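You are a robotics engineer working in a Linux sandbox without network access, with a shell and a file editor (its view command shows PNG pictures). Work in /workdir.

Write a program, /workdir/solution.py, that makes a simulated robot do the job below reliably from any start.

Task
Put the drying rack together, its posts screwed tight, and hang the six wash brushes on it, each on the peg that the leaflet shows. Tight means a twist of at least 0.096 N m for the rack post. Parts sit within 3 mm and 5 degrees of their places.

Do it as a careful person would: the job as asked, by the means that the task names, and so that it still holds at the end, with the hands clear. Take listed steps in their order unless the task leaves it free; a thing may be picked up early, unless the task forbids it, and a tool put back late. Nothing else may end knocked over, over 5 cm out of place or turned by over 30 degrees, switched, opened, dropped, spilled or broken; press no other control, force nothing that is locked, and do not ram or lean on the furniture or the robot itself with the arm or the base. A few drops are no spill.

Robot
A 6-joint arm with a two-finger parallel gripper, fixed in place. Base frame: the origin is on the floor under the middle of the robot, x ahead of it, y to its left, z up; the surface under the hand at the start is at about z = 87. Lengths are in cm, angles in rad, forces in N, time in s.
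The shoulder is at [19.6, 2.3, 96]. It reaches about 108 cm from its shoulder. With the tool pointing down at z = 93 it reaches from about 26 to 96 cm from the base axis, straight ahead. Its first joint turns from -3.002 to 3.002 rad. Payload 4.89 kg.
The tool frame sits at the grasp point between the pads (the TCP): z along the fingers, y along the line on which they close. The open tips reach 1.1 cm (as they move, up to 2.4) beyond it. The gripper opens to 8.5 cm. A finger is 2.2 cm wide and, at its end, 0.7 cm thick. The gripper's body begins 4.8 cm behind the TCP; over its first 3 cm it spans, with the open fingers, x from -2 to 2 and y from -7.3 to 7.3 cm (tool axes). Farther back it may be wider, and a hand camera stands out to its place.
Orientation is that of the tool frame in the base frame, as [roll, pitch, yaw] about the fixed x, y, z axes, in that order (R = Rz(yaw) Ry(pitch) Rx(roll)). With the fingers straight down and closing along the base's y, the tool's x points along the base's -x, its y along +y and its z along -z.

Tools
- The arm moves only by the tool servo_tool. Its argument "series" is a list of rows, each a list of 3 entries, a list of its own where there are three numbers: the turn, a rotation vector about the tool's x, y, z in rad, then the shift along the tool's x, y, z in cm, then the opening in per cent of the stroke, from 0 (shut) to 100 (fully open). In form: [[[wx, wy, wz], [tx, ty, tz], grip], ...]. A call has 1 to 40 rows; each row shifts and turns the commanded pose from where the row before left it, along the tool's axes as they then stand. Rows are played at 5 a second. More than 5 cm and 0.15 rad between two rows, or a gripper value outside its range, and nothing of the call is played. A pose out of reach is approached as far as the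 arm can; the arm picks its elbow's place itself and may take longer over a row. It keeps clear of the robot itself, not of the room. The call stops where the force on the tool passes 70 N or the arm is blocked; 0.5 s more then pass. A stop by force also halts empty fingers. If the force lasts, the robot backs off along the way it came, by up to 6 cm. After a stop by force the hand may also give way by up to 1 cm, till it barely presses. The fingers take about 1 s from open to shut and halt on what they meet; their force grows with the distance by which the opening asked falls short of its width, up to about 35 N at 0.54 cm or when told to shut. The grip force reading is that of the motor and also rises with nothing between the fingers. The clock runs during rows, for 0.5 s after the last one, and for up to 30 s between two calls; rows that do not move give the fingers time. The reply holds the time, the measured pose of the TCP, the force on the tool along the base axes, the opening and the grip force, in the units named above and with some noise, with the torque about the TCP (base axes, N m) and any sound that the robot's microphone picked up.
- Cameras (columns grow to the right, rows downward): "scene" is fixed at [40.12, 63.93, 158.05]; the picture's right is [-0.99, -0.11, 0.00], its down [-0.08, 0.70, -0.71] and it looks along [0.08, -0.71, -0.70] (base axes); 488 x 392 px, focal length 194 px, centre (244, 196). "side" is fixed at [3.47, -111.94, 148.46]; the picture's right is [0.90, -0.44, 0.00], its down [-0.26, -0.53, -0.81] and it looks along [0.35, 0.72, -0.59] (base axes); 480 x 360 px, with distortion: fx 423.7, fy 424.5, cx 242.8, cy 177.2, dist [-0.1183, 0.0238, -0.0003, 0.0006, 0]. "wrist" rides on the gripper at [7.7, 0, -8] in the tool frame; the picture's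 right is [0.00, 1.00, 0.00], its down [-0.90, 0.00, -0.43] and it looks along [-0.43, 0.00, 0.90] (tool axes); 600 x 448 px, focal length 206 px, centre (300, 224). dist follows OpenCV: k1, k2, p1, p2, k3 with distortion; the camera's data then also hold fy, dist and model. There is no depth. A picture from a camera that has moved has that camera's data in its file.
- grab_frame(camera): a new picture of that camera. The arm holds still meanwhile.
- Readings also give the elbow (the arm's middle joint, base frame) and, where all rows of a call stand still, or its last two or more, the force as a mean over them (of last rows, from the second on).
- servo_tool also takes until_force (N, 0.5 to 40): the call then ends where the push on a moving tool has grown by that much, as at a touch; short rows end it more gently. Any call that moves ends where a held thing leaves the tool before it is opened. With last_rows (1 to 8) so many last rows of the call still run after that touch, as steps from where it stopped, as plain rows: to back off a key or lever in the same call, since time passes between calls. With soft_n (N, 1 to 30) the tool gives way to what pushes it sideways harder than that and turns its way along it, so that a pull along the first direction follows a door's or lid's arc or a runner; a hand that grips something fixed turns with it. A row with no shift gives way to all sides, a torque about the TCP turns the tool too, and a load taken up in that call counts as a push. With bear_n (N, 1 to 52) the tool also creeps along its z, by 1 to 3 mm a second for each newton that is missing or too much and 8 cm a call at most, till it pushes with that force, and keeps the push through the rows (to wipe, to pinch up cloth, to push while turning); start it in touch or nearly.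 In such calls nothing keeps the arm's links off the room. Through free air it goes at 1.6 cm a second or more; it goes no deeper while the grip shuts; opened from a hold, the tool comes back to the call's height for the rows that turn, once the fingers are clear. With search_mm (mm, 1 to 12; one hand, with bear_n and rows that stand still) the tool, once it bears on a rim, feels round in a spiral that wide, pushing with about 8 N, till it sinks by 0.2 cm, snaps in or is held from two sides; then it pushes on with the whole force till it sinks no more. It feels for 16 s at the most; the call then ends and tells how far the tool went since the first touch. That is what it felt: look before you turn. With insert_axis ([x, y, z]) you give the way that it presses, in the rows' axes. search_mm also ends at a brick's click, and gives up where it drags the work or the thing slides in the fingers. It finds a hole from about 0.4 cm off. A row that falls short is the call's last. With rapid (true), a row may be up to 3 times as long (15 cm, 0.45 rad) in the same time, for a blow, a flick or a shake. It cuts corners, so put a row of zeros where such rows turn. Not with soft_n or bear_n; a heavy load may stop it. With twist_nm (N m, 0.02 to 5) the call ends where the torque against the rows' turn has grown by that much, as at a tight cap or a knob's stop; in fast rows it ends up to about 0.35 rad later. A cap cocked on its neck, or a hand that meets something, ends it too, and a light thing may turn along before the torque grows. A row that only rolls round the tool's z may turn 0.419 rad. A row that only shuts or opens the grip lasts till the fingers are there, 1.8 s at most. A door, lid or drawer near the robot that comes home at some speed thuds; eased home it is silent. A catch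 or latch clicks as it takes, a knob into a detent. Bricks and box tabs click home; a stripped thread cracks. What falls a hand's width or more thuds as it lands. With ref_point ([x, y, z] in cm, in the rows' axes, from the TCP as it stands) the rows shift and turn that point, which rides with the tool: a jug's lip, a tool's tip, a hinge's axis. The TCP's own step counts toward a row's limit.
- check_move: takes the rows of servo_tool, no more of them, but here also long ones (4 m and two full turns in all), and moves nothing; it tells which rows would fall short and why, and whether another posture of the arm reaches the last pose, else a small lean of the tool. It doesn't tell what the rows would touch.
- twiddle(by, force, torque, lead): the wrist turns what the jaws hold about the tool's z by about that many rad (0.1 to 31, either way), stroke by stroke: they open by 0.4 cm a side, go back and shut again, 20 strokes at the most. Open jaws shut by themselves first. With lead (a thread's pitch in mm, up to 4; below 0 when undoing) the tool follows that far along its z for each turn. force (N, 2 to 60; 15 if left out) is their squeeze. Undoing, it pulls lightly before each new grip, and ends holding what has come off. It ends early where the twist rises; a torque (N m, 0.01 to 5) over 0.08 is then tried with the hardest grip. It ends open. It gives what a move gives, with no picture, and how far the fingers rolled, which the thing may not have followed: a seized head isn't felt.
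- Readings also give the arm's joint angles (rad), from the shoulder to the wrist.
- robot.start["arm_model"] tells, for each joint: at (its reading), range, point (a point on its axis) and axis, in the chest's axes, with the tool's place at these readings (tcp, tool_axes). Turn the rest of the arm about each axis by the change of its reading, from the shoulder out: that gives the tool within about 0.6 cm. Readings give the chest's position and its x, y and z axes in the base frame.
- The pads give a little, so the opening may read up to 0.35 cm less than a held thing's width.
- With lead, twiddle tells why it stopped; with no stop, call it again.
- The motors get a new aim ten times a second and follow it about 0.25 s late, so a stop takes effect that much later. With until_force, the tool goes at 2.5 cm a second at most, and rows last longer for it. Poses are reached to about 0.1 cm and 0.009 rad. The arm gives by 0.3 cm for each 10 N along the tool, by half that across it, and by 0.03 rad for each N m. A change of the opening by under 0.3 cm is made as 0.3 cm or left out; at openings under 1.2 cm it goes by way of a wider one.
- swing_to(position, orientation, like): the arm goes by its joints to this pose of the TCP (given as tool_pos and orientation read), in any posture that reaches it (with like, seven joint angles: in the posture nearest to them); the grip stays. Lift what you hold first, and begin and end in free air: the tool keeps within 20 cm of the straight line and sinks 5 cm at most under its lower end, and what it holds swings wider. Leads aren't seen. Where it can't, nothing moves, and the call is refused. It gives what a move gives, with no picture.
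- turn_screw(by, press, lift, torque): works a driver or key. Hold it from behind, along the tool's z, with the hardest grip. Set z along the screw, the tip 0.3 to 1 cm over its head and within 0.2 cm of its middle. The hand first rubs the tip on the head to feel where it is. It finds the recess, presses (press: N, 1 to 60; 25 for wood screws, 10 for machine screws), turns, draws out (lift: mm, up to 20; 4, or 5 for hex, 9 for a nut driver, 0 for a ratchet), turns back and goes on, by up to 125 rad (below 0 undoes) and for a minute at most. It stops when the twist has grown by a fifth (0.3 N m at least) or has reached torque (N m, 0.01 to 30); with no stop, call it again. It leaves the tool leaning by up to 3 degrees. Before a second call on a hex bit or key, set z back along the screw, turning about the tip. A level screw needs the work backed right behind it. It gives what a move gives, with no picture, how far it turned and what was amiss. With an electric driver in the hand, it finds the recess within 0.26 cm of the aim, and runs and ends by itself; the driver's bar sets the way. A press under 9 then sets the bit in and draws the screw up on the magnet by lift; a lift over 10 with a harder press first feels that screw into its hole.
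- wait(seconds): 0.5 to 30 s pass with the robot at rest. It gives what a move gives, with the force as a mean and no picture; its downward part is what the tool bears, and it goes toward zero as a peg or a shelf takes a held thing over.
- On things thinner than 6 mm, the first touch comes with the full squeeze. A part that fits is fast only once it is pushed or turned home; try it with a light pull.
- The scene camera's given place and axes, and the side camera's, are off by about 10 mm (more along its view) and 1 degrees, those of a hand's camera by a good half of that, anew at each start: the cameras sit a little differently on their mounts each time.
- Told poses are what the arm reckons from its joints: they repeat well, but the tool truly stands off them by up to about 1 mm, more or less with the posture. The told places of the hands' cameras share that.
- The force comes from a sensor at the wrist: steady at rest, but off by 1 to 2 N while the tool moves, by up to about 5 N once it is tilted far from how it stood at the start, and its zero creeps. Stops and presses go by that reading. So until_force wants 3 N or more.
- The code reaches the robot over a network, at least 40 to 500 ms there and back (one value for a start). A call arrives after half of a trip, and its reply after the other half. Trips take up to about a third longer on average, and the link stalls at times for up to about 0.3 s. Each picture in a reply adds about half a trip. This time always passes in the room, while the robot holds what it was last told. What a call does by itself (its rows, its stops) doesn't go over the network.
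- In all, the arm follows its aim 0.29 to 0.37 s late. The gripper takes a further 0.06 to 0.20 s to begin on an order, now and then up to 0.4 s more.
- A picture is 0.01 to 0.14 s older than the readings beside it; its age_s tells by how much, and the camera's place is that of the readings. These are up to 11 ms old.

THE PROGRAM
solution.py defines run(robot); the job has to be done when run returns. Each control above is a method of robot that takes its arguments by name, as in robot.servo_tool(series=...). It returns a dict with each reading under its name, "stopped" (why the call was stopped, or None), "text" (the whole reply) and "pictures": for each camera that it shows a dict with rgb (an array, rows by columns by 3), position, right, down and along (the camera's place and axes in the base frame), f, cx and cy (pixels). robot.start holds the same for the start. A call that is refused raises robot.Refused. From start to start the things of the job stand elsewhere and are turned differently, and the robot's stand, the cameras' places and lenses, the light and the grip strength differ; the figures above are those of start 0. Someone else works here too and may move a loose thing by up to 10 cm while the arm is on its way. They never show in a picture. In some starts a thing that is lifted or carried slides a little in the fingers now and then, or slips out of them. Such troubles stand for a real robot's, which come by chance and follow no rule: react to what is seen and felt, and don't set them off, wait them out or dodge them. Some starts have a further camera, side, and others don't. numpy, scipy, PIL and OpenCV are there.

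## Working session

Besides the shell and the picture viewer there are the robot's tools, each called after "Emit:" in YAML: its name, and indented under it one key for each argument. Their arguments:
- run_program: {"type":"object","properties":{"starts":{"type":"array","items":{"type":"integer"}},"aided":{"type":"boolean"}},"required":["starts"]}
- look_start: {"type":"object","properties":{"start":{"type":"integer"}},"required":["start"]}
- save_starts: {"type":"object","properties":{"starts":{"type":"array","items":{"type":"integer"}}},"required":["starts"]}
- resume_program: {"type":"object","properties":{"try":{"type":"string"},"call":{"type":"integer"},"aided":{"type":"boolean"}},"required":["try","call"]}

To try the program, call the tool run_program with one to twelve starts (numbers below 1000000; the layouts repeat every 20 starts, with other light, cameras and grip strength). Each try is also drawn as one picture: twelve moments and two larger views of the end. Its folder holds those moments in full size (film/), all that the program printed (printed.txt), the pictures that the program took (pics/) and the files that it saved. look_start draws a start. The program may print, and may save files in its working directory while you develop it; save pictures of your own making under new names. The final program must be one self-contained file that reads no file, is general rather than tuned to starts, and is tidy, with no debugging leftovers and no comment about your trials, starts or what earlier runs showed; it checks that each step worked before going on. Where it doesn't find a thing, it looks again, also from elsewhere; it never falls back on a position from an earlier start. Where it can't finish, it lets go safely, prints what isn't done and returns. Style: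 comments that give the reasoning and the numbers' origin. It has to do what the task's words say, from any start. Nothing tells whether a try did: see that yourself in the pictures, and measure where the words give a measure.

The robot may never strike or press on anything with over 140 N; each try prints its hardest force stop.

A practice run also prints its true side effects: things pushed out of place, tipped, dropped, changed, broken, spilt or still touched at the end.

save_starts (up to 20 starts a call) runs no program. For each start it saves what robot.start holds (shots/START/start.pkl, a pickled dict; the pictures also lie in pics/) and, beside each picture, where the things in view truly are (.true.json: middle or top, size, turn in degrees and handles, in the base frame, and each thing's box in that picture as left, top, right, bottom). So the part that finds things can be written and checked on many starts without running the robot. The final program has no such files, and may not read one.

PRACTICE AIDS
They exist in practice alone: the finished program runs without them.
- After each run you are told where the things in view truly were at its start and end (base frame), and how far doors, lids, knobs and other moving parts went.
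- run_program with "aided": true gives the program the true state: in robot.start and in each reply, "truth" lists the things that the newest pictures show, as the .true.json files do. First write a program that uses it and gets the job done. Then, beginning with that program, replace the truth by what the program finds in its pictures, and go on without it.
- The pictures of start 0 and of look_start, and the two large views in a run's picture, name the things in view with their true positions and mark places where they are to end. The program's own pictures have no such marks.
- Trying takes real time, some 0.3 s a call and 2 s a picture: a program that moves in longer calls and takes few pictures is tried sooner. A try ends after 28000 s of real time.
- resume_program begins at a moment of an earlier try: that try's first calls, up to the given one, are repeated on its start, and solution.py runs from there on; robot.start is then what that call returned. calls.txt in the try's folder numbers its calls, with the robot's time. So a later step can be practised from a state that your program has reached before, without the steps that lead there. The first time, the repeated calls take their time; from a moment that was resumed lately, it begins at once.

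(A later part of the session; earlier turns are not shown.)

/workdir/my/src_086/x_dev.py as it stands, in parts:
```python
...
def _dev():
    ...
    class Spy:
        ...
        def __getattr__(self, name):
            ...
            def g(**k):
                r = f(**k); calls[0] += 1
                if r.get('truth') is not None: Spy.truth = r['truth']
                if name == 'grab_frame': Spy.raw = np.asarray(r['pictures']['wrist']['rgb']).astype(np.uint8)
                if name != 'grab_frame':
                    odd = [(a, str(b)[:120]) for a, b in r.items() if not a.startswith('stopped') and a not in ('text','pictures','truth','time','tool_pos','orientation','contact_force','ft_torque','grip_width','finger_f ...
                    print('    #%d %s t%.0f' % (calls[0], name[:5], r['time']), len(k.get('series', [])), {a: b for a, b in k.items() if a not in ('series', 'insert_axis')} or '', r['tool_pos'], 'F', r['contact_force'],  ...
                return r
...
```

```bash
cd /workdir && cat src/b_arm.py; ls runs | tail; ls runs/086*
```

```text
# ---------------------------------------------------------------------------------------------
# The arm: kinematics, and moves given as poses in the base frame.
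# ---------------------------------------------------------------------------------------------
class Trouble(Exception):
    """A step did not go as it should; the message says what was seen or felt."""


class Missing(Trouble):
    """A thing was looked for all over the desk, and not found."""


class Chain:
    """The six joints, in the posture that the arm starts in: elbow up, wrist not flipped."""

    def __init__(self, start):
        model = start["arm_model"]
        point = np.array(model["point"], float) + start["chest position"]
        axis = np.array(model["axis"], float)
        across = axis[1]

        def in_plane(v):
            return norm(v - across * (v @ across))

        wrist = point[5] + axis[5] * ((point[6] - point[5]) @ axis[5])
        self.foot = point[0]
        self.upper, self.fore = in_plane(point[3] - point[1]), in_plane(point[4] - point[3])
        self.elbow_side = (point[3] - point[0]) @ across
        self.wrist_side = (wrist - point[0]) @ across
        self.wrist_link = in_plane(wrist - point[4])
        self.hand = norm(np.array(model["tcp"]) + start["chest position"] - wrist)
        self.low, self.high = np.array(model["range"], float)[[0, 1, 3, 4, 5, 6]].T

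    def joints(self, T):
        """The joint angles for a pose of the TCP, or None where the arm is too short."""
        z = T[:3, 2]
        wrist = T[:3, 3] - self.hand * z - self.foot
        radius = np.hypot(wrist[0], wrist[1])
        if radius < self.wrist_side + 1:
            return None
        q1 = np.arctan2(wrist[1], wrist[0]) - np.arcsin(self.wrist_side / radius)
        out, across = self._plane(q1)
        q5 = np.arccos(np.clip(-z @ across, -1, 1))
        link = unit(np.cross(z, across))
        ahead, up = (wrist - self.wrist_link * link) @ out, (wrist - self.wrist_link * link)[2]
        bend = (ahead ** 2 + up ** 2 - self.upper ** 2 - self.fore ** 2) / (2 * self.upper * self.fore)
        if abs(bend) > 1:
            return None
        q3 = np.arccos(bend)
        q2 = np.arctan2(ahead, up) - np.arctan2(self.fore * np.sin(q3), self.upper + self.fore * bend)
        q4 = q2 + q3 - np.arctan2(-link[2], link @ out)
        q6 = np.arctan2(np.cross(-link, T[:3, 0]) @ z, -link @ T[:3, 0])
        return np.array([q1, q2, q3, q4, q5, q6])

    def spare(self, q):
        """How far the joint nearest to its limit is from it."""
        return -1.0 if q is None else min((q - self.low).min(), (self.high - q).min())

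    def radius(self, z):
        """How far from the foot the tool gets pointing down at height z, with the elbow bent by 0.4 rad."""
        stretch = np.cos(0.4 / 2) * (self.upper + self.fore)
        return np.hypot(np.sqrt(stretch ** 2 - (z + self.hand - self.foot[2]) ** 2) + self.wrist_link, self.wrist_side)

    def turn(self, q):
        """The tool's axes at these joint angles."""
        out, across = self._plane(q[0])
        pitch = q[1] + q[2] - q[3]
        link = np.cos(pitch) * out - np.sin(pitch) * Z
        z = np.sin(q[4]) * np.cross(across, link) - np.cos(q[4]) * across
        x = -np.cos(q[5]) * link - np.sin(q[5]) * np.cross(z, link)
        return np.c_[x, np.cross(z, x), z]

    def spheres(self, T, q):
        """Rows of x, y, z and radius that cover the forearm and the wrist."""
        out, across = self._plane(q[0])
        wrist = T[:3, 3] - self.hand * T[:3, 2]
        middle = wrist - self.wrist_link * unit(np.cross(T[:3, 2], across))
        fore_end = middle - (self.wrist_side - self.elbow_side) * across
        elbow = self.foot + self.upper * (np.sin(q[1]) * out + np.cos(q[1]) * Z) + self.elbow_side * across
        lid = fore_end - 1.5 * across  # by check_move, the wrist's first joint stands out this far
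        links = ((wrist, middle, 3), (middle, lid, 4), (lid, elbow, 9))
        centres = np.vstack([np.linspace(a, b, count) for a, b, count in links])
        return np.c_[centres, np.full(len(centres), 5.8)]

    @staticmethod
    def _plane(q1):
        return np.array([np.cos(q1), np.sin(q1), 0]), np.array([-np.sin(q1), np.cos(q1), 0])


STROKE = 8.5  # cm between the open fingers


class Arm:
    """Keeps the readings and the commanded pose, from which the rows of each call go on."""

    def __init__(self, robot):
        self.robot = robot
        self.chain = Chain(robot.start)
        self.read(robot.start)
        self.aim = self.T.copy()
        self.opening = min(100 * self.width / STROKE, 100.0)

    def read(self, reply):
        self.reply = reply
        self.T = pose(reply["tool_pos"], Rotation.from_euler("xyz", reply["orientation"]).as_matrix())
        self.force = np.array(reply["contact_force"], float)
        self.width = float(reply["grip_width"])
        self.stopped = reply.get("stopped") or ""
        self.emptied = "left the tool" in self.stopped
        return reply

    def adopt(self, reply):
        """Take the readings of a call that moved the commanded pose by itself."""
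        self.read(reply)
        self.aim = self.T.copy()
        return reply

    def play(self, poses, settle=1, **options):
        """Go through these poses, one a row. True unless the call was stopped."""
        rows = []
        for T in list(poses) + [poses[-1] if len(poses) else self.aim] * settle:
            step = step_between(self.aim, T)
            rows.append([step[3:].tolist(), step[:3].tolist(), self.opening])
            self.aim = T
        for first in range(0, len(rows), 40):
            self.read(self.robot.servo_tool(series=rows[first:first + 40], **options))
            if self.stopped:
                self.aim = self.T.copy()
                if self.emptied:
                    raise Trouble("it slipped out of the fingers")
                return False
        return True

    def way(self, start, goal, stride=3.0, swing=0.12):
        """Poses along the straight line, turning the way round that the last joint allows."""
        a, b = self.chain.joints(start), self.chain.joints(goal)
        step = step_between(start, goal)
        if a is None or b is None or (norm(step[3:]) < 0.3 and abs(b[5] - a[5]) < np.pi):
            def turn(s):
                return (start @ nudge(step * s))[:3, :3]
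        else:
            def turn(s):
                return self.chain.turn(a + (b - a) * s)
        fine = Rotation.from_matrix([turn(s) for s in np.linspace(0, 1, 13)])
        angle = 12 * (fine[:-1].inv() * fine[1:]).magnitude().max()
        count = int(np.ceil(max(apart(start, goal) / stride, angle / swing, 1)))
        return [pose(start[:3, 3] + (goal[:3, 3] - start[:3, 3]) * s, turn(s))
                for s in np.arange(1, count) / count] + [goal]

    def route(self, goals, **pace):
        poses = [self.aim]
        for goal in goals:
            poses += self.way(poses[-1], goal, **pace)
        return poses[1:]

    def go(self, *goals, **pace):
        """A move through free air. If it meets something, the hand goes a little way back."""
        poses = [self.aim] + self.route(goals, **pace)
        if not self.play(poses[1:]) or apart(self.T, goals[-1]) > 0.6:
            why = self.stopped or "it fell %.1f cm short" % apart(self.T, goals[-1])
            self.aim = self.T.copy()
            if norm(self.force) > 20 or "force" in why:
                off = [norm(step_between(self.T, T) * (1, 1, 1, 20, 20, 20)) for T in poses]  # the hand is 20 cm long
                came = poses[:1 + int(np.argmin(off))]
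                self.play(self.route(came[-2:][::-1], stride=1.0))
            raise Trouble("the arm did not get through: %s" % why.split(";")[0])
        # The arm stands within half a step (0.05 cm, 0.0045 rad) of its aim. Any more is sag or
        # drift, which the next move is to make good.
        gap, turn = self.T[:3, 3] - self.aim[:3, 3], step_between(self.aim, self.T)[3:]
        self.aim = pose(gap - np.clip(gap, -0.06, 0.06)) @ self.aim @ spin(turn - np.clip(turn, -0.006, 0.006), 1)

    def feel(self, goal, force, stride=0.3):
        """A slow move that ends at a touch. True if it touched."""
        return not self.play(self.route([goal], stride=stride, swing=0.03), until_force=force)

    def fingers(self, width):
        self.opening = float(np.clip(100 * width / STROKE, 0, 100))
        self.play([], settle=2)
        return self.width
086_start511
086_start516
086_start519
086_start525
086_start531
086_start536
086_start539
086_start545
086_start551
086_start556
runs/086_start499:
calls.txt
film
film.png
pics
printed.txt
solution.py

runs/086_start505:
calls.txt
film
film.png
pics
printed.txt
solution.py

runs/086_start511:
calls.txt
film
film.png
pics
printed.txt
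solution.py

runs/086_start516:
calls.txt
film
film.png
pics
printed.txt
solution.py

runs/086_start519:
calls.txt
film
film.png
pics
printed.txt
solution.py

runs/086_start525:
calls.txt
film
film.png
pics
printed.txt
solution.py

runs/086_start531:
calls.txt
film
film.png
pics
printed.txt
solution.py

runs/086_start536:
calls.txt
film
film.png
pics
printed.txt
solution.py

runs/086_start539:
calls.txt
film
film.png
pics
printed.txt
solution.py

runs/086_start545:
calls.txt
film
film.png
pics
printed.txt
solution.py

runs/086_start551:
calls.txt
film
film.png
pics
printed.txt
solution.py

runs/086_start556:
calls.txt
film
film.png
pics
printed.txt
solution.py
```

```bash
cd /workdir && sed -i "s/'F', r\['contact_force'\], 'w', r\['grip_width'\],/'F', r['contact_force'], 'M', r['ft_torque'], 'ff', r['finger_force'], 'w', r['grip_width'],/" src/x_dev.py && grep -n "'ff'" src/x_dev.py | head -2 && ./dev.sh && cat runs/086_start519/printed.txt | head -50; sed -n 1,421p src/f_bench.py | sed -n 1,200p
```

```text
20:                    print('    #%d %s t%.0f' % (calls[0], name[:5], r['time']), len(k.get('series', [])), {a: b for a, b in k.items() if a not in ('series', 'insert_axis')} or '', r['tool_pos'], 'F', r['contact_force'], 'M', r['ft_torque'], 'ff', r['finger_force'], 'w', r['grip_width'], (r.get('stopped') or '')[:70], odd or '')
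turn the base: it tipped in the fingers
turn the base: it tipped in the fingers
turn the base: it tipped in the fingers
turn the base: it tipped in the fingers
turn the base: it tipped in the fingers
turn the base: it tipped in the fingers
turn the base: it tipped in the fingers
turn the base: it tipped in the fingers
turn the base: it tipped in the fingers
turn the base: it tipped in the fingers
turn the base: it tipped in the fingers
turn the base: it tipped in the fingers
turn the base: it tipped in the fingers
turn the base: it tipped in the fingers
turn the base: it tipped in the fingers
turn the base: it tipped in the fingers
turn the base: it tipped in the fingers
turn the base: it tipped in the fingers
turn the base: it tipped in the fingers
turn the base: it tipped in the fingers
turn the base: the base is not where it was
turn the base: it tipped in the fingers
turn the base: it tipped in the fingers
turn the base: it tipped in the fingers
turn the base: it tipped in the fingers
turn the base: it tipped in the fingers
turn the base: it tipped in the fingers
turn the base: it tipped in the fingers
turn the base: it tipped in the fingers
turn the base: it tipped in the fingers
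Not in place: dish, dish, post, post, rail, red brush, yellow brush, green brush, blue brush, white brush, black brush.


# ---------------------------------------------------------------------------------------------
# The bench: what is known to be where, how to get about, and how to look for things.
# ---------------------------------------------------------------------------------------------
# A doubt of a pose is four numbers: sideways and up in cm, tilt and turn in rad. One view tells
# little about depth, so a thing whose height is known is fitted in its plane only.
IN_PLANE = (0.4, 0.0, 0.0, 0.04)
TABLE = 87.0  # the height that the task gives; a touch finds it exactly
BARE = box(range(-40, 20), range(-24, 4), (0,))  # in the desk's axes: where the parts are laid out, mostly bare wood


def raised(T, height):
    return shift(z=height) @ T


class Thing:
    def __init__(self, part):
        self.part = part
        self.T = None  # where it was last seen
        self.lost = True  # it isn't known to be there now
        self.seat = None  # its pose in the base's axes, once it is seen in its place
        self.tight = False  # of a post: the twist was felt
        self.tried = []  # the grips that have been tried on it
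        self.missed = []  # the places on it where the fingers have failed since it was last held

    @property
    def middle(self):
        return apply(self.T, self.part.middle)


class Bench:
    def __init__(self, robot):
        self.robot, self.arm = robot, Arm(robot)
        self.lens = None
        self.base, self.rail, self.holder = Thing(BASE), Thing(RAIL), Thing(HOLDER)
        self.dishes, self.posts = [Thing(DISH), Thing(DISH)], [Thing(POST), Thing(POST)]
        self.brushes = [Thing(part) for part in BRUSHES]
        self.things = [self.base, *self.posts, self.holder, *self.dishes, self.rail, *self.brushes]
        self.flat = [*self.dishes, self.rail, *self.brushes]  # these are long in x, and can land on edge
        self.held = self.grip = self.hold = None  # the thing in the hand, and the tool in its axes
        self.rest_bars = {}
        self.forget_desk()

    def forget_desk(self):
        """Until the desk is found, the whole table counts as filled to the leaflet's height, 26.5 cm."""
        self.desk, self.bare, self.base.lost = shift(z=TABLE), None, True
        self.fixtures = [block((-200, -200, -50), (200, 200, 27.5), self.desk)]

    @property
    def table(self):
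        return self.desk[2, 3]

    def on_table(self, T):
        return level(*T[:2, 3], self.table, heading(T))

    def inward(self, place):
        """The heading from a place to the arm's foot: the camera's easiest side."""
        return bearing(self.arm.chain.foot[:2] - place[:2])

    def outward(self, place, angle):
        """The turn that leans the fingers at a place away from the foot, and so brings the wrist nearer."""
        return spin(apply(spin(Z, self.inward(place)), Y), angle)

    def from_front(self, place):
        """The side, counted from the inward one, that is the desk's front."""
        return wrap(heading(self.desk) - np.pi / 2 - self.inward(place))

    # Getting about.

    def blocks(self, *without):
        return [one for thing in self.things if thing.T is not None and thing not in without
                for one in thing.part.blocks(thing.T)]

    def room(self, *without, width=None, loaded=True):
        """The room without some things; leaving out the base leaves out what sits on it."""
        if self.base in without:
            without += tuple(thing for thing in self.things if thing.seat is not None)
        load = frame_points(self.held.part.blocks(inv(self.hold))) if self.held and loaded else None
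        blocks = self.fixtures + sum(self.rest_bars.values(), []) + self.blocks(self.held, *without)
        return Room(self.arm, blocks, load, width)

    def way_to(self, goal):
        foot = self.arm.chain.foot
        middle = bearing(goal[:3, 3] + self.arm.aim[:3, 3] - 2 * foot)
        # Stations: before the base and its left end, at an easy reach, and before either end of the way.
        stations = [*apply(self.desk, [(0, -12, 0), (-12, -8, 0)])[:, :2],
                    foot[:2] + 50 * np.array([np.cos(middle), np.sin(middle)]),
                    *(T[:2, 3] - 12 * self.desk[:2, 1] for T in (self.arm.aim, goal))]
        return self.room().path(self.arm.aim, goal, self.table + np.array([6, 8, 11, 15, 20, 25, 31]), stations)

    def travel(self, goal, **pace):
        way = self.way_to(goal)
        if way is None:
            raise Trouble("no clear way leads to %s" % np.round(goal[:3, 3]))
        self.arm.go(*way, **pace)

    # Looking.

    def snap(self):
        picture = self.robot.grab_frame(camera="wrist")["pictures"]["wrist"]
        if self.lens is None:
            self.lens = Lens(inv(self.arm.T) @ told_camera(picture))
        # The picture's axes are given more finely than the tool's angles.
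        hand = pose(self.arm.T[:3, 3], (told_camera(picture) @ inv(self.lens.told))[:3, :3])
        if self.held:
            self.held.T = hand @ inv(self.hold)
        view = View(picture, hand, self.arm.width, self.lens)
        return view if self.bare is None else view.balanced(self.bare, self.blocks())

    def view_from(self, goal):
        """A view from this pose, or from as near to it as an empty hand gets. None if no way leads there."""
        way = self.way_to(goal)
        if way is None:
            return None
        try:
            self.arm.go(*way)
        except Trouble:
            if self.held:
                raise
        return self.snap()

    def look(self, target, distance, sides, tilt=0.0, most=1):
        """Views of a place from the first `most` of these sides that the arm can get to. The
        sides count from the inward one; where the arm is too short, the hand leans outward."""
        views, inward = [], self.inward(target)
        for side in sides:
            room = self.room()
            turns = (self.outward(target, away) @ hand_turn(inward + side, tilt) for away in (0.0, 0.2, 0.4, 0.6))
            poses = (gaze(self.lens.mount, target, turn, distance) for turn in turns)
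            taken = (self.view_from(T) for T in poses if room.gap(T, raised(T, -2)) > 2.0)
            views += itertools.islice(filter(None, taken), 1)
            if len(views) == most:
                break
        return views

    def measure(self, thing, T, views, doubt, pivot=None):
        """Fit a thing near T. The doubt holds about its middle, or, as six numbers, in the axes
        of a given pivot. The posts and the rail, once seated, count as part of the base."""
        part = thing.part
        if pivot is None:
            pivot, doubt = pose(part.middle, T[:3, :3].T), np.array(doubt)[[0, 0, 1, 2, 2, 3]]
        places = {other: other.T for other in self.things if not other.lost or other is self.base}
        places.update({other: T @ other.seat for other in self.things if thing is self.base and other.seat is not None})
        places[thing] = T
        joined = [other for other in (*self.posts, self.rail) if thing is self.base and other.seat is not None]
        pairs = []
        for piece in [thing] + joined:
            edges = Edges(moved(inv(T @ pivot) @ places[piece], piece.part.edges.table))
            for view in views:
                if self.held not in (None, thing):  # what the hand holds goes along from view to view
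                    places[self.held] = view.hand @ inv(self.hold)
                screens = sum((other.part.blocks(place) for other, place in places.items() if other is not piece), [])
                pairs.append((edges, view.behind(screens)))
        found = fit(pairs, T @ pivot, doubt)
        found.T = found.T @ inv(pivot)
        paint = apply(found.T, part.paint)
        agree = [one for _, view in pairs[:len(views)]
                 for one in part.likeness(tone(view.colours(paint)) - view.wood)[view.shows(paint)]]
        found.likeness = np.sum(agree) / max(len(agree), 4)
        return found

    def follow(self, thing, views, guesses, pivot=None):
        """Fit a thing from pairs of a pose and a doubt, the likeliest first. A later one counts only if it
        fits clearly better: the fits of a thing that stood still differ by up to 0.07, or a few points."""
        best = None
        for T, doubt in guesses:
            found = self.measure(thing, T, views, doubt, pivot)
            if best is None or (found.score > best.score + 0.08 and found.hits > best.hits + 6):
                best = found
        return best

    def settle(self, thing, T):
        """Note where a thing is. What sits on the base goes with it, and a brush that lies at
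        the rest's height tells where the rest's bars are."""
        thing.T, thing.lost = T, False
        for other in self.things:
            if thing is self.base and other.seat is not None:
                other.T = T @ other.seat
        if thing in self.brushes and lean(T) < 0.03 and abs(T[2, 3] - self.table - ON_REST) < 0.15:
            self.rest_bars.setdefault(thing, [block(low, high, T) for low, high in REST_BARS])

    def plausible(self, thing, T):
        """On the desk, not one of the leaflet's drawings, and not in the place of its twin."""
        middle = apply(T, thing.part.middle)
        x, y, _ = apply(inv(self.desk), middle)
        if thing.part is POST:  # it can lean on the leaflet
            y = apply(inv(self.desk) @ T, POST.paint)[:, 1].min()
        twins = [other for other in self.things if other.part is thing.part and other is not thing and not other.lost]
        return (-55 < x < 35 and -35 < y < (5.5 if abs(x) < 18 else 28)
                and all(norm((twin.middle - middle)[:2]) > 1.7 for twin in twins))

    def spot(self, thing, views, centre, half, rests, doubt=IN_PLANE):
        """The fits that a search of these views leads to, best first. A rest of None is upright."""
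        fits = []
        for rest in rests:
            if rest is None:
                places = search_standing(0.99, self.table + 4, self.table + 16, views, centre, half)
                guesses = [shift(x, y, self.table + HOLDER_TOP) for x, y in places]
            else:
```

Emit:
run_program:
  starts: [519]

```text
start 519: the program ran to its end; ended at 1339 s after 623 calls; force stops 0; side effects: none; picture: runs/087_start519/film.png
truly, at the start (base frame, cm): drying rack base middle [50.1, -58.6, 88.6], turned 91.0 degrees; drip dish middle [37.6, -54.5, 87.8], turned -62.0 degrees; drip dish middle [36.0, -68.5, 87.8], turned -63.0 degrees; peg rail middle [26.5, -64.5, 87.8], turned -92.0 degrees; red wash brush middle [33.2, -36.8, 88.5], turned -84.0 degrees; yellow wash brush middle [32.1, -24.5, 88.5], turned -84.0 degrees; green wash brush middle [34.5, -44.9, 88.5], turned -84.0 degrees; blue wash brush middle [32.9, -28.5, 88.5], turned -84.0 degrees; white wash brush middle [34.5, -40.7, 88.5], turned -84.0 degrees; black wash brush middle [33.8, -32.6, 88.5], turned -84.0 degrees; rack post middle [48.3, -29.8, 97.6], turned -99.0 degrees; rack post middle [47.3, -36.1, 97.6], turned -99.0 degrees; lid middle [62.0, -29.0, 103.7], turned 180.0 degrees; glass storage jar middle [62.0, -29.0, 95.2], turned 180.0 degrees; post holder middle [47.8, -32.9, 88.1], turned -99.0 degrees; brush rest middle [34.2, -34.6, 87.6], turned -84.0 degrees
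truly, at the end (base frame, cm): drying rack base middle [42.2, -58.7, 89.5], turned 145.0 degrees; drip dish middle [33.3, -58.3, 87.9], turned -75.0 degrees; drip dish middle [36.1, -69.3, 87.8], turned -63.0 degrees; peg rail middle [26.5, -64.5, 87.8], turned -92.0 degrees; red wash brush middle [33.2, -36.8, 88.5], turned -84.0 degrees; yellow wash brush middle [32.1, -24.5, 88.5], turned -84.0 degrees; green wash brush middle [34.5, -44.9, 88.5], turned -84.0 degrees; blue wash brush middle [32.9, -28.5, 88.5], turned -84.0 degrees; white wash brush middle [34.5, -40.7, 88.5], turned -84.0 degrees; black wash brush middle [33.8, -32.6, 88.5], turned -84.0 degrees; rack post middle [48.3, -29.8, 97.6], turned -99.0 degrees; rack post middle [47.3, -36.1, 97.6], turned -99.0 degrees; brush rest middle [34.2, -34.6, 87.6], turned -84.0 degrees; drying rack leaflet middle [67.2, -61.5, 100.3], turned -90.0 degrees; post holder middle [47.8, -32.9, 88.1], turned -99.0 degrees; dropper middle [40.0, -83.0, 87.7], turned -160.0 degrees
truly, parts that move: art cupboard drawer slides from 0 (shut) to 445 (open) mm: 0 at the start, 0 to 0 on the way, 0 at the end
                                                                                                                                                                                                                                                                                                                                                                                                                                                                                                                                                                                                                                                                                                                                                                                                                                                                                                                                                                                                                                                                                                                                
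#41 turn the base: it tipped in the fingers
#61 turn the base: it tipped in the fingers
#79 turn the base: it tipped in the fingers
#103 turn the base: it tipped in the fingers
#121 turn the base: it tipped in the fingers
#145 turn the base: it tipped in the fingers
#165 turn the base: the base can't be made out in the fingers
#185 turn the base: it tipped in the fingers
#203 turn the base: it tipped in the fingers
#223 turn the base: it tipped in the fingers
#245 turn the base: it tipped in the fingers
#265 turn the base: it tipped in the fingers
#283 turn the base: it tipped in the fingers
#303 turn the base: the base can't be made out in the fingers
#323 turn the base: the base can't be made out in the fingers
#343 turn the base: it tipped in the fingers
#361 turn the base: it slipped out of the fingers
#383 turn the base: it tipped in the fingers
#403 turn the base: it tipped in the fingers
#423 turn the base: it tipped in the fingers
#445 turn the base: it tipped in the fingers
#465 turn the base: it tipped in the fingers
#483 turn the base: it tipped in the fingers
#503 turn the base: it tipped in the fingers
#521 turn the base: it tipped in the fingers
#541 turn the base: it tipped in the fingers
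#561 turn the base: it tipped in the fingers
#581 turn the base: it tipped in the fingers
#601 turn the base: it tipped in the fingers
#619 turn the base: it tipped in the fingers
cpu 273
```

```bash
cd /workdir && awk '/== turn the base/{f=1} f' runs/087_start519/printed.txt | grep -v "fit base" | head -120 | cut -c1-230
```

```text
== turn the base #30 cpu 27
    #31 servo t85 2  [44.46, -41.36, 117.79] F [-0.1, 0.1, 0.1] M [-0.03, -0.02, 0.01] ff 0.0 w 2.46  
    #32 servo t88 11  [51.0, -58.54, 94.8] F [0.3, 0.4, 0.6] M [-0.05, 0.03, 0.01] ff 0.1 w 2.46  
    #33 view 13
    #34 servo t90 3  [51.01, -58.54, 93.83] F [0.1, 0.6, 0.0] M [-0.08, -0.01, 0.02] ff 0.0 w 2.46  
    #35 servo t92 7 {'until_force': 6.0} [51.02, -58.54, 90.88] F [0.1, -0.3, 0.5] M [0.02, 0.02, 0.02] ff 0.1 w 2.46  
    #36 servo t94 2  [51.02, -58.56, 90.88] F [0.5, -1.3, 0.4] M [-0.01, -0.02, -0.01] ff 19.7 w 0.47  
    #37 servo t95 4  [51.03, -58.53, 93.42] F [0.3, 0.2, -10.1] M [-0.04, -0.08, 0.0] ff 19.3 w 0.47  
    #38 view 14
    #39 servo t99 23 {'until_force': np.float64(14.1)} [51.1, -58.54, 91.2] F [0.5, -0.5, -5.5] M [-0.02, -0.05, 0.02] ff 19.3 w 0.47 stopped in row 12: the force on the tool changed by as much as was ask 
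    #40 servo t101 2  [51.0, -58.54, 91.13] F [0.4, 0.0, 1.1] M [-0.02, 0.06, 0.01] ff 0.0 w 2.5  
    #41 servo t103 6  [50.99, -58.52, 95.13] F [-0.1, 0.3, -0.2] M [-0.04, 0.0, 0.01] ff 0.2 w 2.5  
turn the base: it tipped in the fingers
    #42 servo t105 7  [49.71, -58.24, 112.16] F [0.0, 0.0, -0.6] M [-0.01, 0.0, 0.02] ff 0.1 w 2.5  
    #43 view 15
    #44 servo t109 15  [50.29, -58.15, 112.17] F [-0.5, -0.3, 0.2] M [0.05, -0.08, 0.01] ff 0.0 w 2.5  
    #45 view 16
    #46 servo t113 15  [51.34, -58.61, 102.49] F [-0.6, 0.4, -0.1] M [-0.04, -0.07, -0.01] ff 0.0 w 2.5  
    #47 view 17
    #48 servo t117 15  [50.11, -59.64, 102.51] F [-0.6, 0.1, 0.9] M [0.02, -0.09, 0.01] ff 0.0 w 2.5  
    #49 view 18
      fit post v[15, 16] s0.69 l0.90 n184 step [-0.026 -0.06   0.    -0.    -0.    -0.001] mid [ 47.258 -36.104  97.639]
      fit post v[15, 16] s0.63 l0.00 n52 step [-0.098 -0.042 -0.    -0.    -0.    -0.001] mid [ 48.175 -29.766  97.639]
      fit holder v[15, 16] s0.78 l0.88 n166 step [-0.038  0.078  0.     0.    -0.     0.002] mid [ 47.723 -32.905  88.189]
      fit dish v[15, 16] s0.82 l0.94 n517 step [ 0.02   0.371  0.    -0.    -0.    -0.   ] mid [ 37.631 -54.598  87.889]
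      fit dish v[15, 16] s0.68 l0.95 n544 step [ 0.061  0.358  0.    -0.    -0.    -0.002] mid [ 36.009 -68.569  87.889]
      fit rail v[15, 16] s0.77 l0.87 n583 step [ 0.022 -0.129 -0.    -0.    -0.     0.   ] mid [ 26.472 -64.589  87.839]
      fit red brush v[15, 16] s0.76 l0.88 n170 step [-0.087 -0.042 -0.     0.     0.    -0.009] mid [ 33.151 -36.76   88.589]
      fit yellow brush v[15, 16] s0.89 l0.00 n45 step [-0.089  0.051 -0.     0.     0.    -0.001] mid [ 31.943 -24.451  88.589]
      fit green brush v[15, 16] s0.79 l0.96 n257 step [-0.164 -0.004 -0.     0.     0.    -0.003] mid [ 34.479 -44.887  88.589]
      fit blue brush v[15, 16] s0.81 l0.95 n115 step [-0.075  0.038 -0.    -0.     0.     0.003] mid [ 32.823 -28.515  88.589]
      fit white brush v[15, 16] s0.76 l0.99 n230 step [-0.103  0.095  0.    -0.    -0.     0.004] mid [ 34.442 -40.745  88.589]
      fit black brush v[15, 16] s0.77 l0.83 n135 step [-0.078 -0.007 -0.    -0.     0.    -0.009] mid [ 33.695 -32.538  88.589]
    #50 servo t125 13  [51.23, -58.47, 94.86] F [0.0, 0.4, 0.4] M [-0.07, 0.0, -0.01] ff 0.0 w 2.5  
    #51 view 19
    #52 servo t126 3  [51.14, -58.56, 93.85] F [-0.2, 0.1, 0.3] M [-0.03, -0.02, 0.0] ff 0.1 w 2.5  
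    #53 servo t129 7 {'until_force': 6.0} [51.15, -58.57, 90.87] F [0.0, 0.0, 0.3] M [-0.02, -0.01, 0.02] ff 0.0 w 2.5  
    #54 servo t130 2  [51.15, -58.49, 90.87] F [-0.6, 2.6, 0.3] M [0.04, -0.08, -0.12] ff 19.5 w 0.47  
    #55 servo t132 4  [51.17, -58.51, 93.47] F [-0.5, 0.5, -9.8] M [-0.08, -0.21, -0.02] ff 20.0 w 0.47  
    #56 view 20
    #57 servo t134 5  [47.59, -58.55, 93.54] F [1.4, -0.6, -4.9] M [0.02, 0.09, -0.02] ff 19.1 w 0.47  
    #58 view 21
    #59 servo t140 23 {'until_force': np.float64(8.9)} [47.71, -58.53, 91.26] F [0.8, -0.1, -3.8] M [0.01, 0.0, 0.01] ff 19.3 w 0.47 stopped in row 11: the force on the tool changed by as much as was ask 
    #60 servo t141 2  [47.57, -58.53, 91.3] F [0.2, -0.3, 1.3] M [-0.02, 0.05, 0.01] ff 0.1 w 2.5  
    #61 servo t143 5  [47.92, -58.48, 95.19] F [0.1, -0.2, 0.0] M [0.03, 0.01, 0.0] ff 0.0 w 2.5  
turn the base: it tipped in the fingers
    #62 servo t149 26  [46.61, -58.52, 112.1] F [-0.2, -0.3, -0.3] M [0.04, -0.05, 0.01] ff 0.1 w 2.5  
    #63 view 22
    #64 servo t153 15  [47.13, -58.46, 112.17] F [-0.9, 0.4, 0.4] M [-0.07, -0.13, -0.01] ff 0.1 w 2.5  
    #65 view 23
      spot base cpu 1.9 [[ 46.7 -58.5  87. ] s0.81 l0.95 n659] [[ 46.7 -58.1  87. ] s0.55 l0.96 n643] [[ 46.4 -46.6  87. ] s0.52 l0.58 n545]
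    #66 servo t160 15  [47.78, -58.65, 102.53] F [-0.6, -0.2, -0.3] M [0.04, -0.09, 0.05] ff 0.0 w 2.5  
    #67 view 24
    #68 servo t164 15  [46.61, -59.68, 102.51] F [0.0, 0.1, 0.3] M [0.0, -0.03, 0.01] ff 0.0 w 2.5  
    #69 view 25
      fit post v[22, 23] s0.64 l0.89 n208 step [ 0.024  0.055 -0.    -0.    -0.    -0.001] mid [ 47.308 -35.99   97.639]
      fit post v[22, 23] s0.63 l0.91 n63 step [-0.097 -0.101 -0.     0.     0.    -0.   ] mid [ 48.177 -29.825  97.639]
      fit holder v[22, 23] s0.76 l0.87 n96 step [-0.025  0.138  0.    -0.     0.     0.019] mid [ 47.664 -32.883  88.189]
      fit dish v[22, 23] s0.82 l0.96 n509 step [ 0.092  0.512  0.    -0.    -0.    -0.024] mid [ 37.473 -54.601  87.889]
      fit dish v[22, 23] s0.66 l0.93 n499 step [ 0.054  0.362  0.    -0.    -0.    -0.002] mid [ 36.009 -68.578  87.889]
      fit rail v[22, 23] s0.79 l0.89 n840 step [ 0.002 -0.123 -0.    -0.    -0.     0.002] mid [ 26.479 -64.571  87.839]
      fit red brush v[22, 23] s0.72 l0.89 n219 step [-0.112 -0.037 -0.     0.     0.     0.001] mid [ 33.133 -36.826  88.589]
      fit yellow brush v[22, 23] s0.78 l0.92 n101 step [-0.078  0.023 -0.     0.     0.    -0.005] mid [ 31.954 -24.449  88.589]
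      fit green brush v[22, 23] s0.78 l0.95 n291 step [-0.176  0.007 -0.    -0.     0.    -0.006] mid [ 34.463 -44.86   88.589]
      fit blue brush v[22, 23] s0.80 l0.95 n156 step [-0.078  0.013 -0.    -0.     0.     0.002] mid [ 32.822 -28.534  88.589]
      fit white brush v[22, 23] s0.74 l0.98 n260 step [-0.089  0.111 -0.    -0.     0.     0.004] mid [ 34.454 -40.728  88.589]
      fit black brush v[22, 23] s0.76 l0.79 n178 step [-0.084 -0.026  0.     0.    -0.     0.002] mid [ 33.698 -32.618  88.589]
    #70 servo t172 17  [47.65, -58.53, 94.86] F [-0.1, 0.0, 0.3] M [0.0, -0.01, 0.01] ff 0.0 w 2.5  
    #71 view 26
    #72 servo t174 3  [47.62, -58.54, 93.88] F [-0.3, 0.2, 0.2] M [-0.02, -0.05, 0.0] ff 0.0 w 2.5  
    #73 servo t176 7 {'until_force': 6.0} [47.65, -58.54, 90.88] F [-0.4, 0.0, 0.8] M [-0.01, -0.06, 0.03] ff 0.0 w 2.5  
    #74 servo t178 2  [47.65, -58.53, 90.88] F [-0.3, 0.5, 0.9] M [-0.03, -0.05, 0.0] ff 19.2 w 0.47  
    #75 servo t180 4  [47.66, -58.53, 93.48] F [-0.3, 0.1, -9.9] M [-0.02, -0.18, -0.04] ff 19.9 w 0.47  
    #76 view 27
    #77 servo t184 23 {'until_force': np.float64(13.9)} [47.74, -58.54, 91.15] F [-0.7, -0.3, -7.4] M [0.0, -0.18, 0.0] ff 19.1 w 0.47 stopped in row 12: the force on the tool changed by as much as was ask 
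    #78 servo t185 2  [47.66, -58.48, 91.17] F [-0.5, 0.1, 0.3] M [0.0, -0.09, 0.01] ff 0.1 w 2.5  
    #79 servo t187 6  [47.64, -58.52, 95.17] F [0.1, -0.3, -0.2] M [0.03, 0.02, -0.02] ff 0.1 w 2.5  
turn the base: it tipped in the fingers
    #80 servo t189 7  [46.53, -58.4, 112.07] F [-0.7, 0.2, -0.4] M [-0.03, -0.1, 0.0] ff 0.1 w 2.5  
    #81 view 28
    #82 servo t193 15  [47.04, -58.3, 112.08] F [-0.6, -0.2, 0.4] M [0.03, -0.09, 0.01] ff 0.1 w 2.5  
    #83 view 29
    #84 servo t198 15  [47.99, -58.7, 102.47] F [-0.7, 0.7, 0.3] M [-0.07, -0.08, -0.01] ff 0.1 w 2.5  
    #85 view 30
    #86 servo t202 15  [46.81, -59.7, 102.45] F [-0.7, -0.2, 0.0] M [0.02, -0.09, 0.02] ff 0.2 w 2.5  
    #87 view 31
      fit post v[28, 29] s0.65 l0.94 n215 step [ 0.033  0.072 -0.    -0.    -0.     0.   ] mid [ 47.317 -35.972  97.639]
      fit post v[28, 29] s0.64 l0.91 n64 step [-0.093 -0.081 -0.    -0.    -0.    -0.   ] mid [ 48.181 -29.805  97.639]
      fit holder v[28, 29] s0.73 l0.85 n96 step [-0.055  0.073  0.    -0.     0.    -0.005] mid [ 47.724 -32.923  88.189]
      fit dish v[28, 29] s0.84 l0.95 n510 step [ 0.086  0.501  0.    -0.    -0.    -0.024] mid [ 37.485 -54.601  87.889]
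      fit dish v[28, 29] s0.61 l0.93 n498 step [ 0.052  0.352 -0.     0.    -0.    -0.002] mid [ 36.018 -68.575  87.889]
      fit rail v[28, 29] s0.79 l0.91 n865 step [ 0.01  -0.108 -0.    -0.    -0.     0.002] mid [ 26.494 -64.58   87.839]
      fit red brush v[28, 29] s0.76 l0.89 n216 step [-0.092 -0.055 -0.     0.     0.    -0.007] mid [ 33.149 -36.785  88.589]
      fit yellow brush v[28, 29] s0.77 l0.90 n119 step [-0.082  0.035 -0.    -0.     0.     0.016] mid [ 31.965 -24.573  88.589]
      fit green brush v[28, 29] s0.82 l0.95 n292 step [-0.156  0.005 -0.    -0.     0.    -0.004] mid [ 34.485 -44.869  88.589]
      fit blue brush v[28, 29] s0.80 l0.96 n162 step [-0.078  0.03  -0.    -0.     0.     0.002] mid [ 32.82  -28.516  88.589]
      fit white brush v[28, 29] s0.78 l0.98 n260 step [-0.08   0.11  -0.    -0.     0.     0.007] mid [ 34.466 -40.742  88.589]
      fit black brush v[28, 29] s0.76 l0.81 n184 step [-0.078 -0.013 -0.     0.     0.     0.002] mid [ 33.703 -32.605  88.589]
    #88 servo t209 13  [47.83, -58.57, 94.86] F [-0.4, -0.3, 0.7] M [0.04, -0.07, 0.02] ff 0.1 w 2.5  
    #89 view 32
    #90 servo t211 3  [47.84, -58.56, 93.84] F [0.1, -0.3, 0.2] M [0.04, 0.02, 0.02] ff 0.0 w 2.5  
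    #91 servo t213 8 {'until_force': 6.0} [47.82, -58.59, 90.83] F [-0.1, -0.4, 0.6] M [0.05, -0.01, 0.01] ff 0.0 w 2.5  
    #92 servo t215 2  [47.82, -58.55, 90.84] F [-0.3, 1.5, 0.3] M [0.11, -0.06, -0.04] ff 18.9 w 0.47  
    #93 servo t217 4  [47.83, -58.55, 93.38] F [-0.5, -0.1, -10.4] M [0.01, -0.19, 0.01] ff 19.0 w 0.47  
    #94 view 33
    #95 servo t219 4  [45.78, -58.56, 93.37] F [0.3, -0.3, -9.7] M [0.06, -0.07, 0.0] ff 19.7 w 0.47  
    #96 view 34
    #97 servo t221 4  [43.72, -58.61, 93.43] F [0.2, 0.1, -10.0] M [-0.03, -0.12, 0.0] ff 19.8 w 0.47  
    #98 view 35
    #99 servo t225 8  [43.54, -58.0, 93.54] F [0.5, 0.1, -6.9] M [0.01, 0.09, 0.01] ff 19.4 w 0.47  
    #100 view 36
    #101 servo t227 23 {'until_force': np.float64(10.9)} [43.58, -58.02, 92.83] F [0.1, -0.3, 0.2] M [0.06, 0.03, -0.01] ff 16.7 w 0.0 stopped in row 7: the force on the tool changed by as much as was aske 
    #102 servo t229 2  [43.56, -57.97, 92.67] F [0.6, -0.6, 3.2] M [0.0, -0.06, 0.01] ff 0.0 w 2.5  
    #103 servo t231 5  [43.9, -57.75, 96.51] F [-0.9, -0.8, -0.1] M [0.1, -0.11, 0.0] ff 0.0 w 2.5  
turn the base: it tipped in the fingers
    #104 servo t236 22  [42.52, -58.41, 112.08] F [-0.6, -0.1, -0.3] M [0.01, -0.08, 0.0] ff 0.1 w 2.5  
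    #105 view 37
    #106 servo t240 15  [43.11, -58.33, 112.13] F [-0.2, -0.3, 0.5] M [0.04, 0.0, 0.0] ff 0.0 w 2.5  
    #107 view 38
      spot base cpu 1.5 [[ 42.9 -58.3  88.2] s0.85 l0.95 n861] [[ 42.9 -58.3  88.2] s0.85 l0.95 n861] [[ 48.4 -68.1  87.7] s0.46 l0.58 n923]
```

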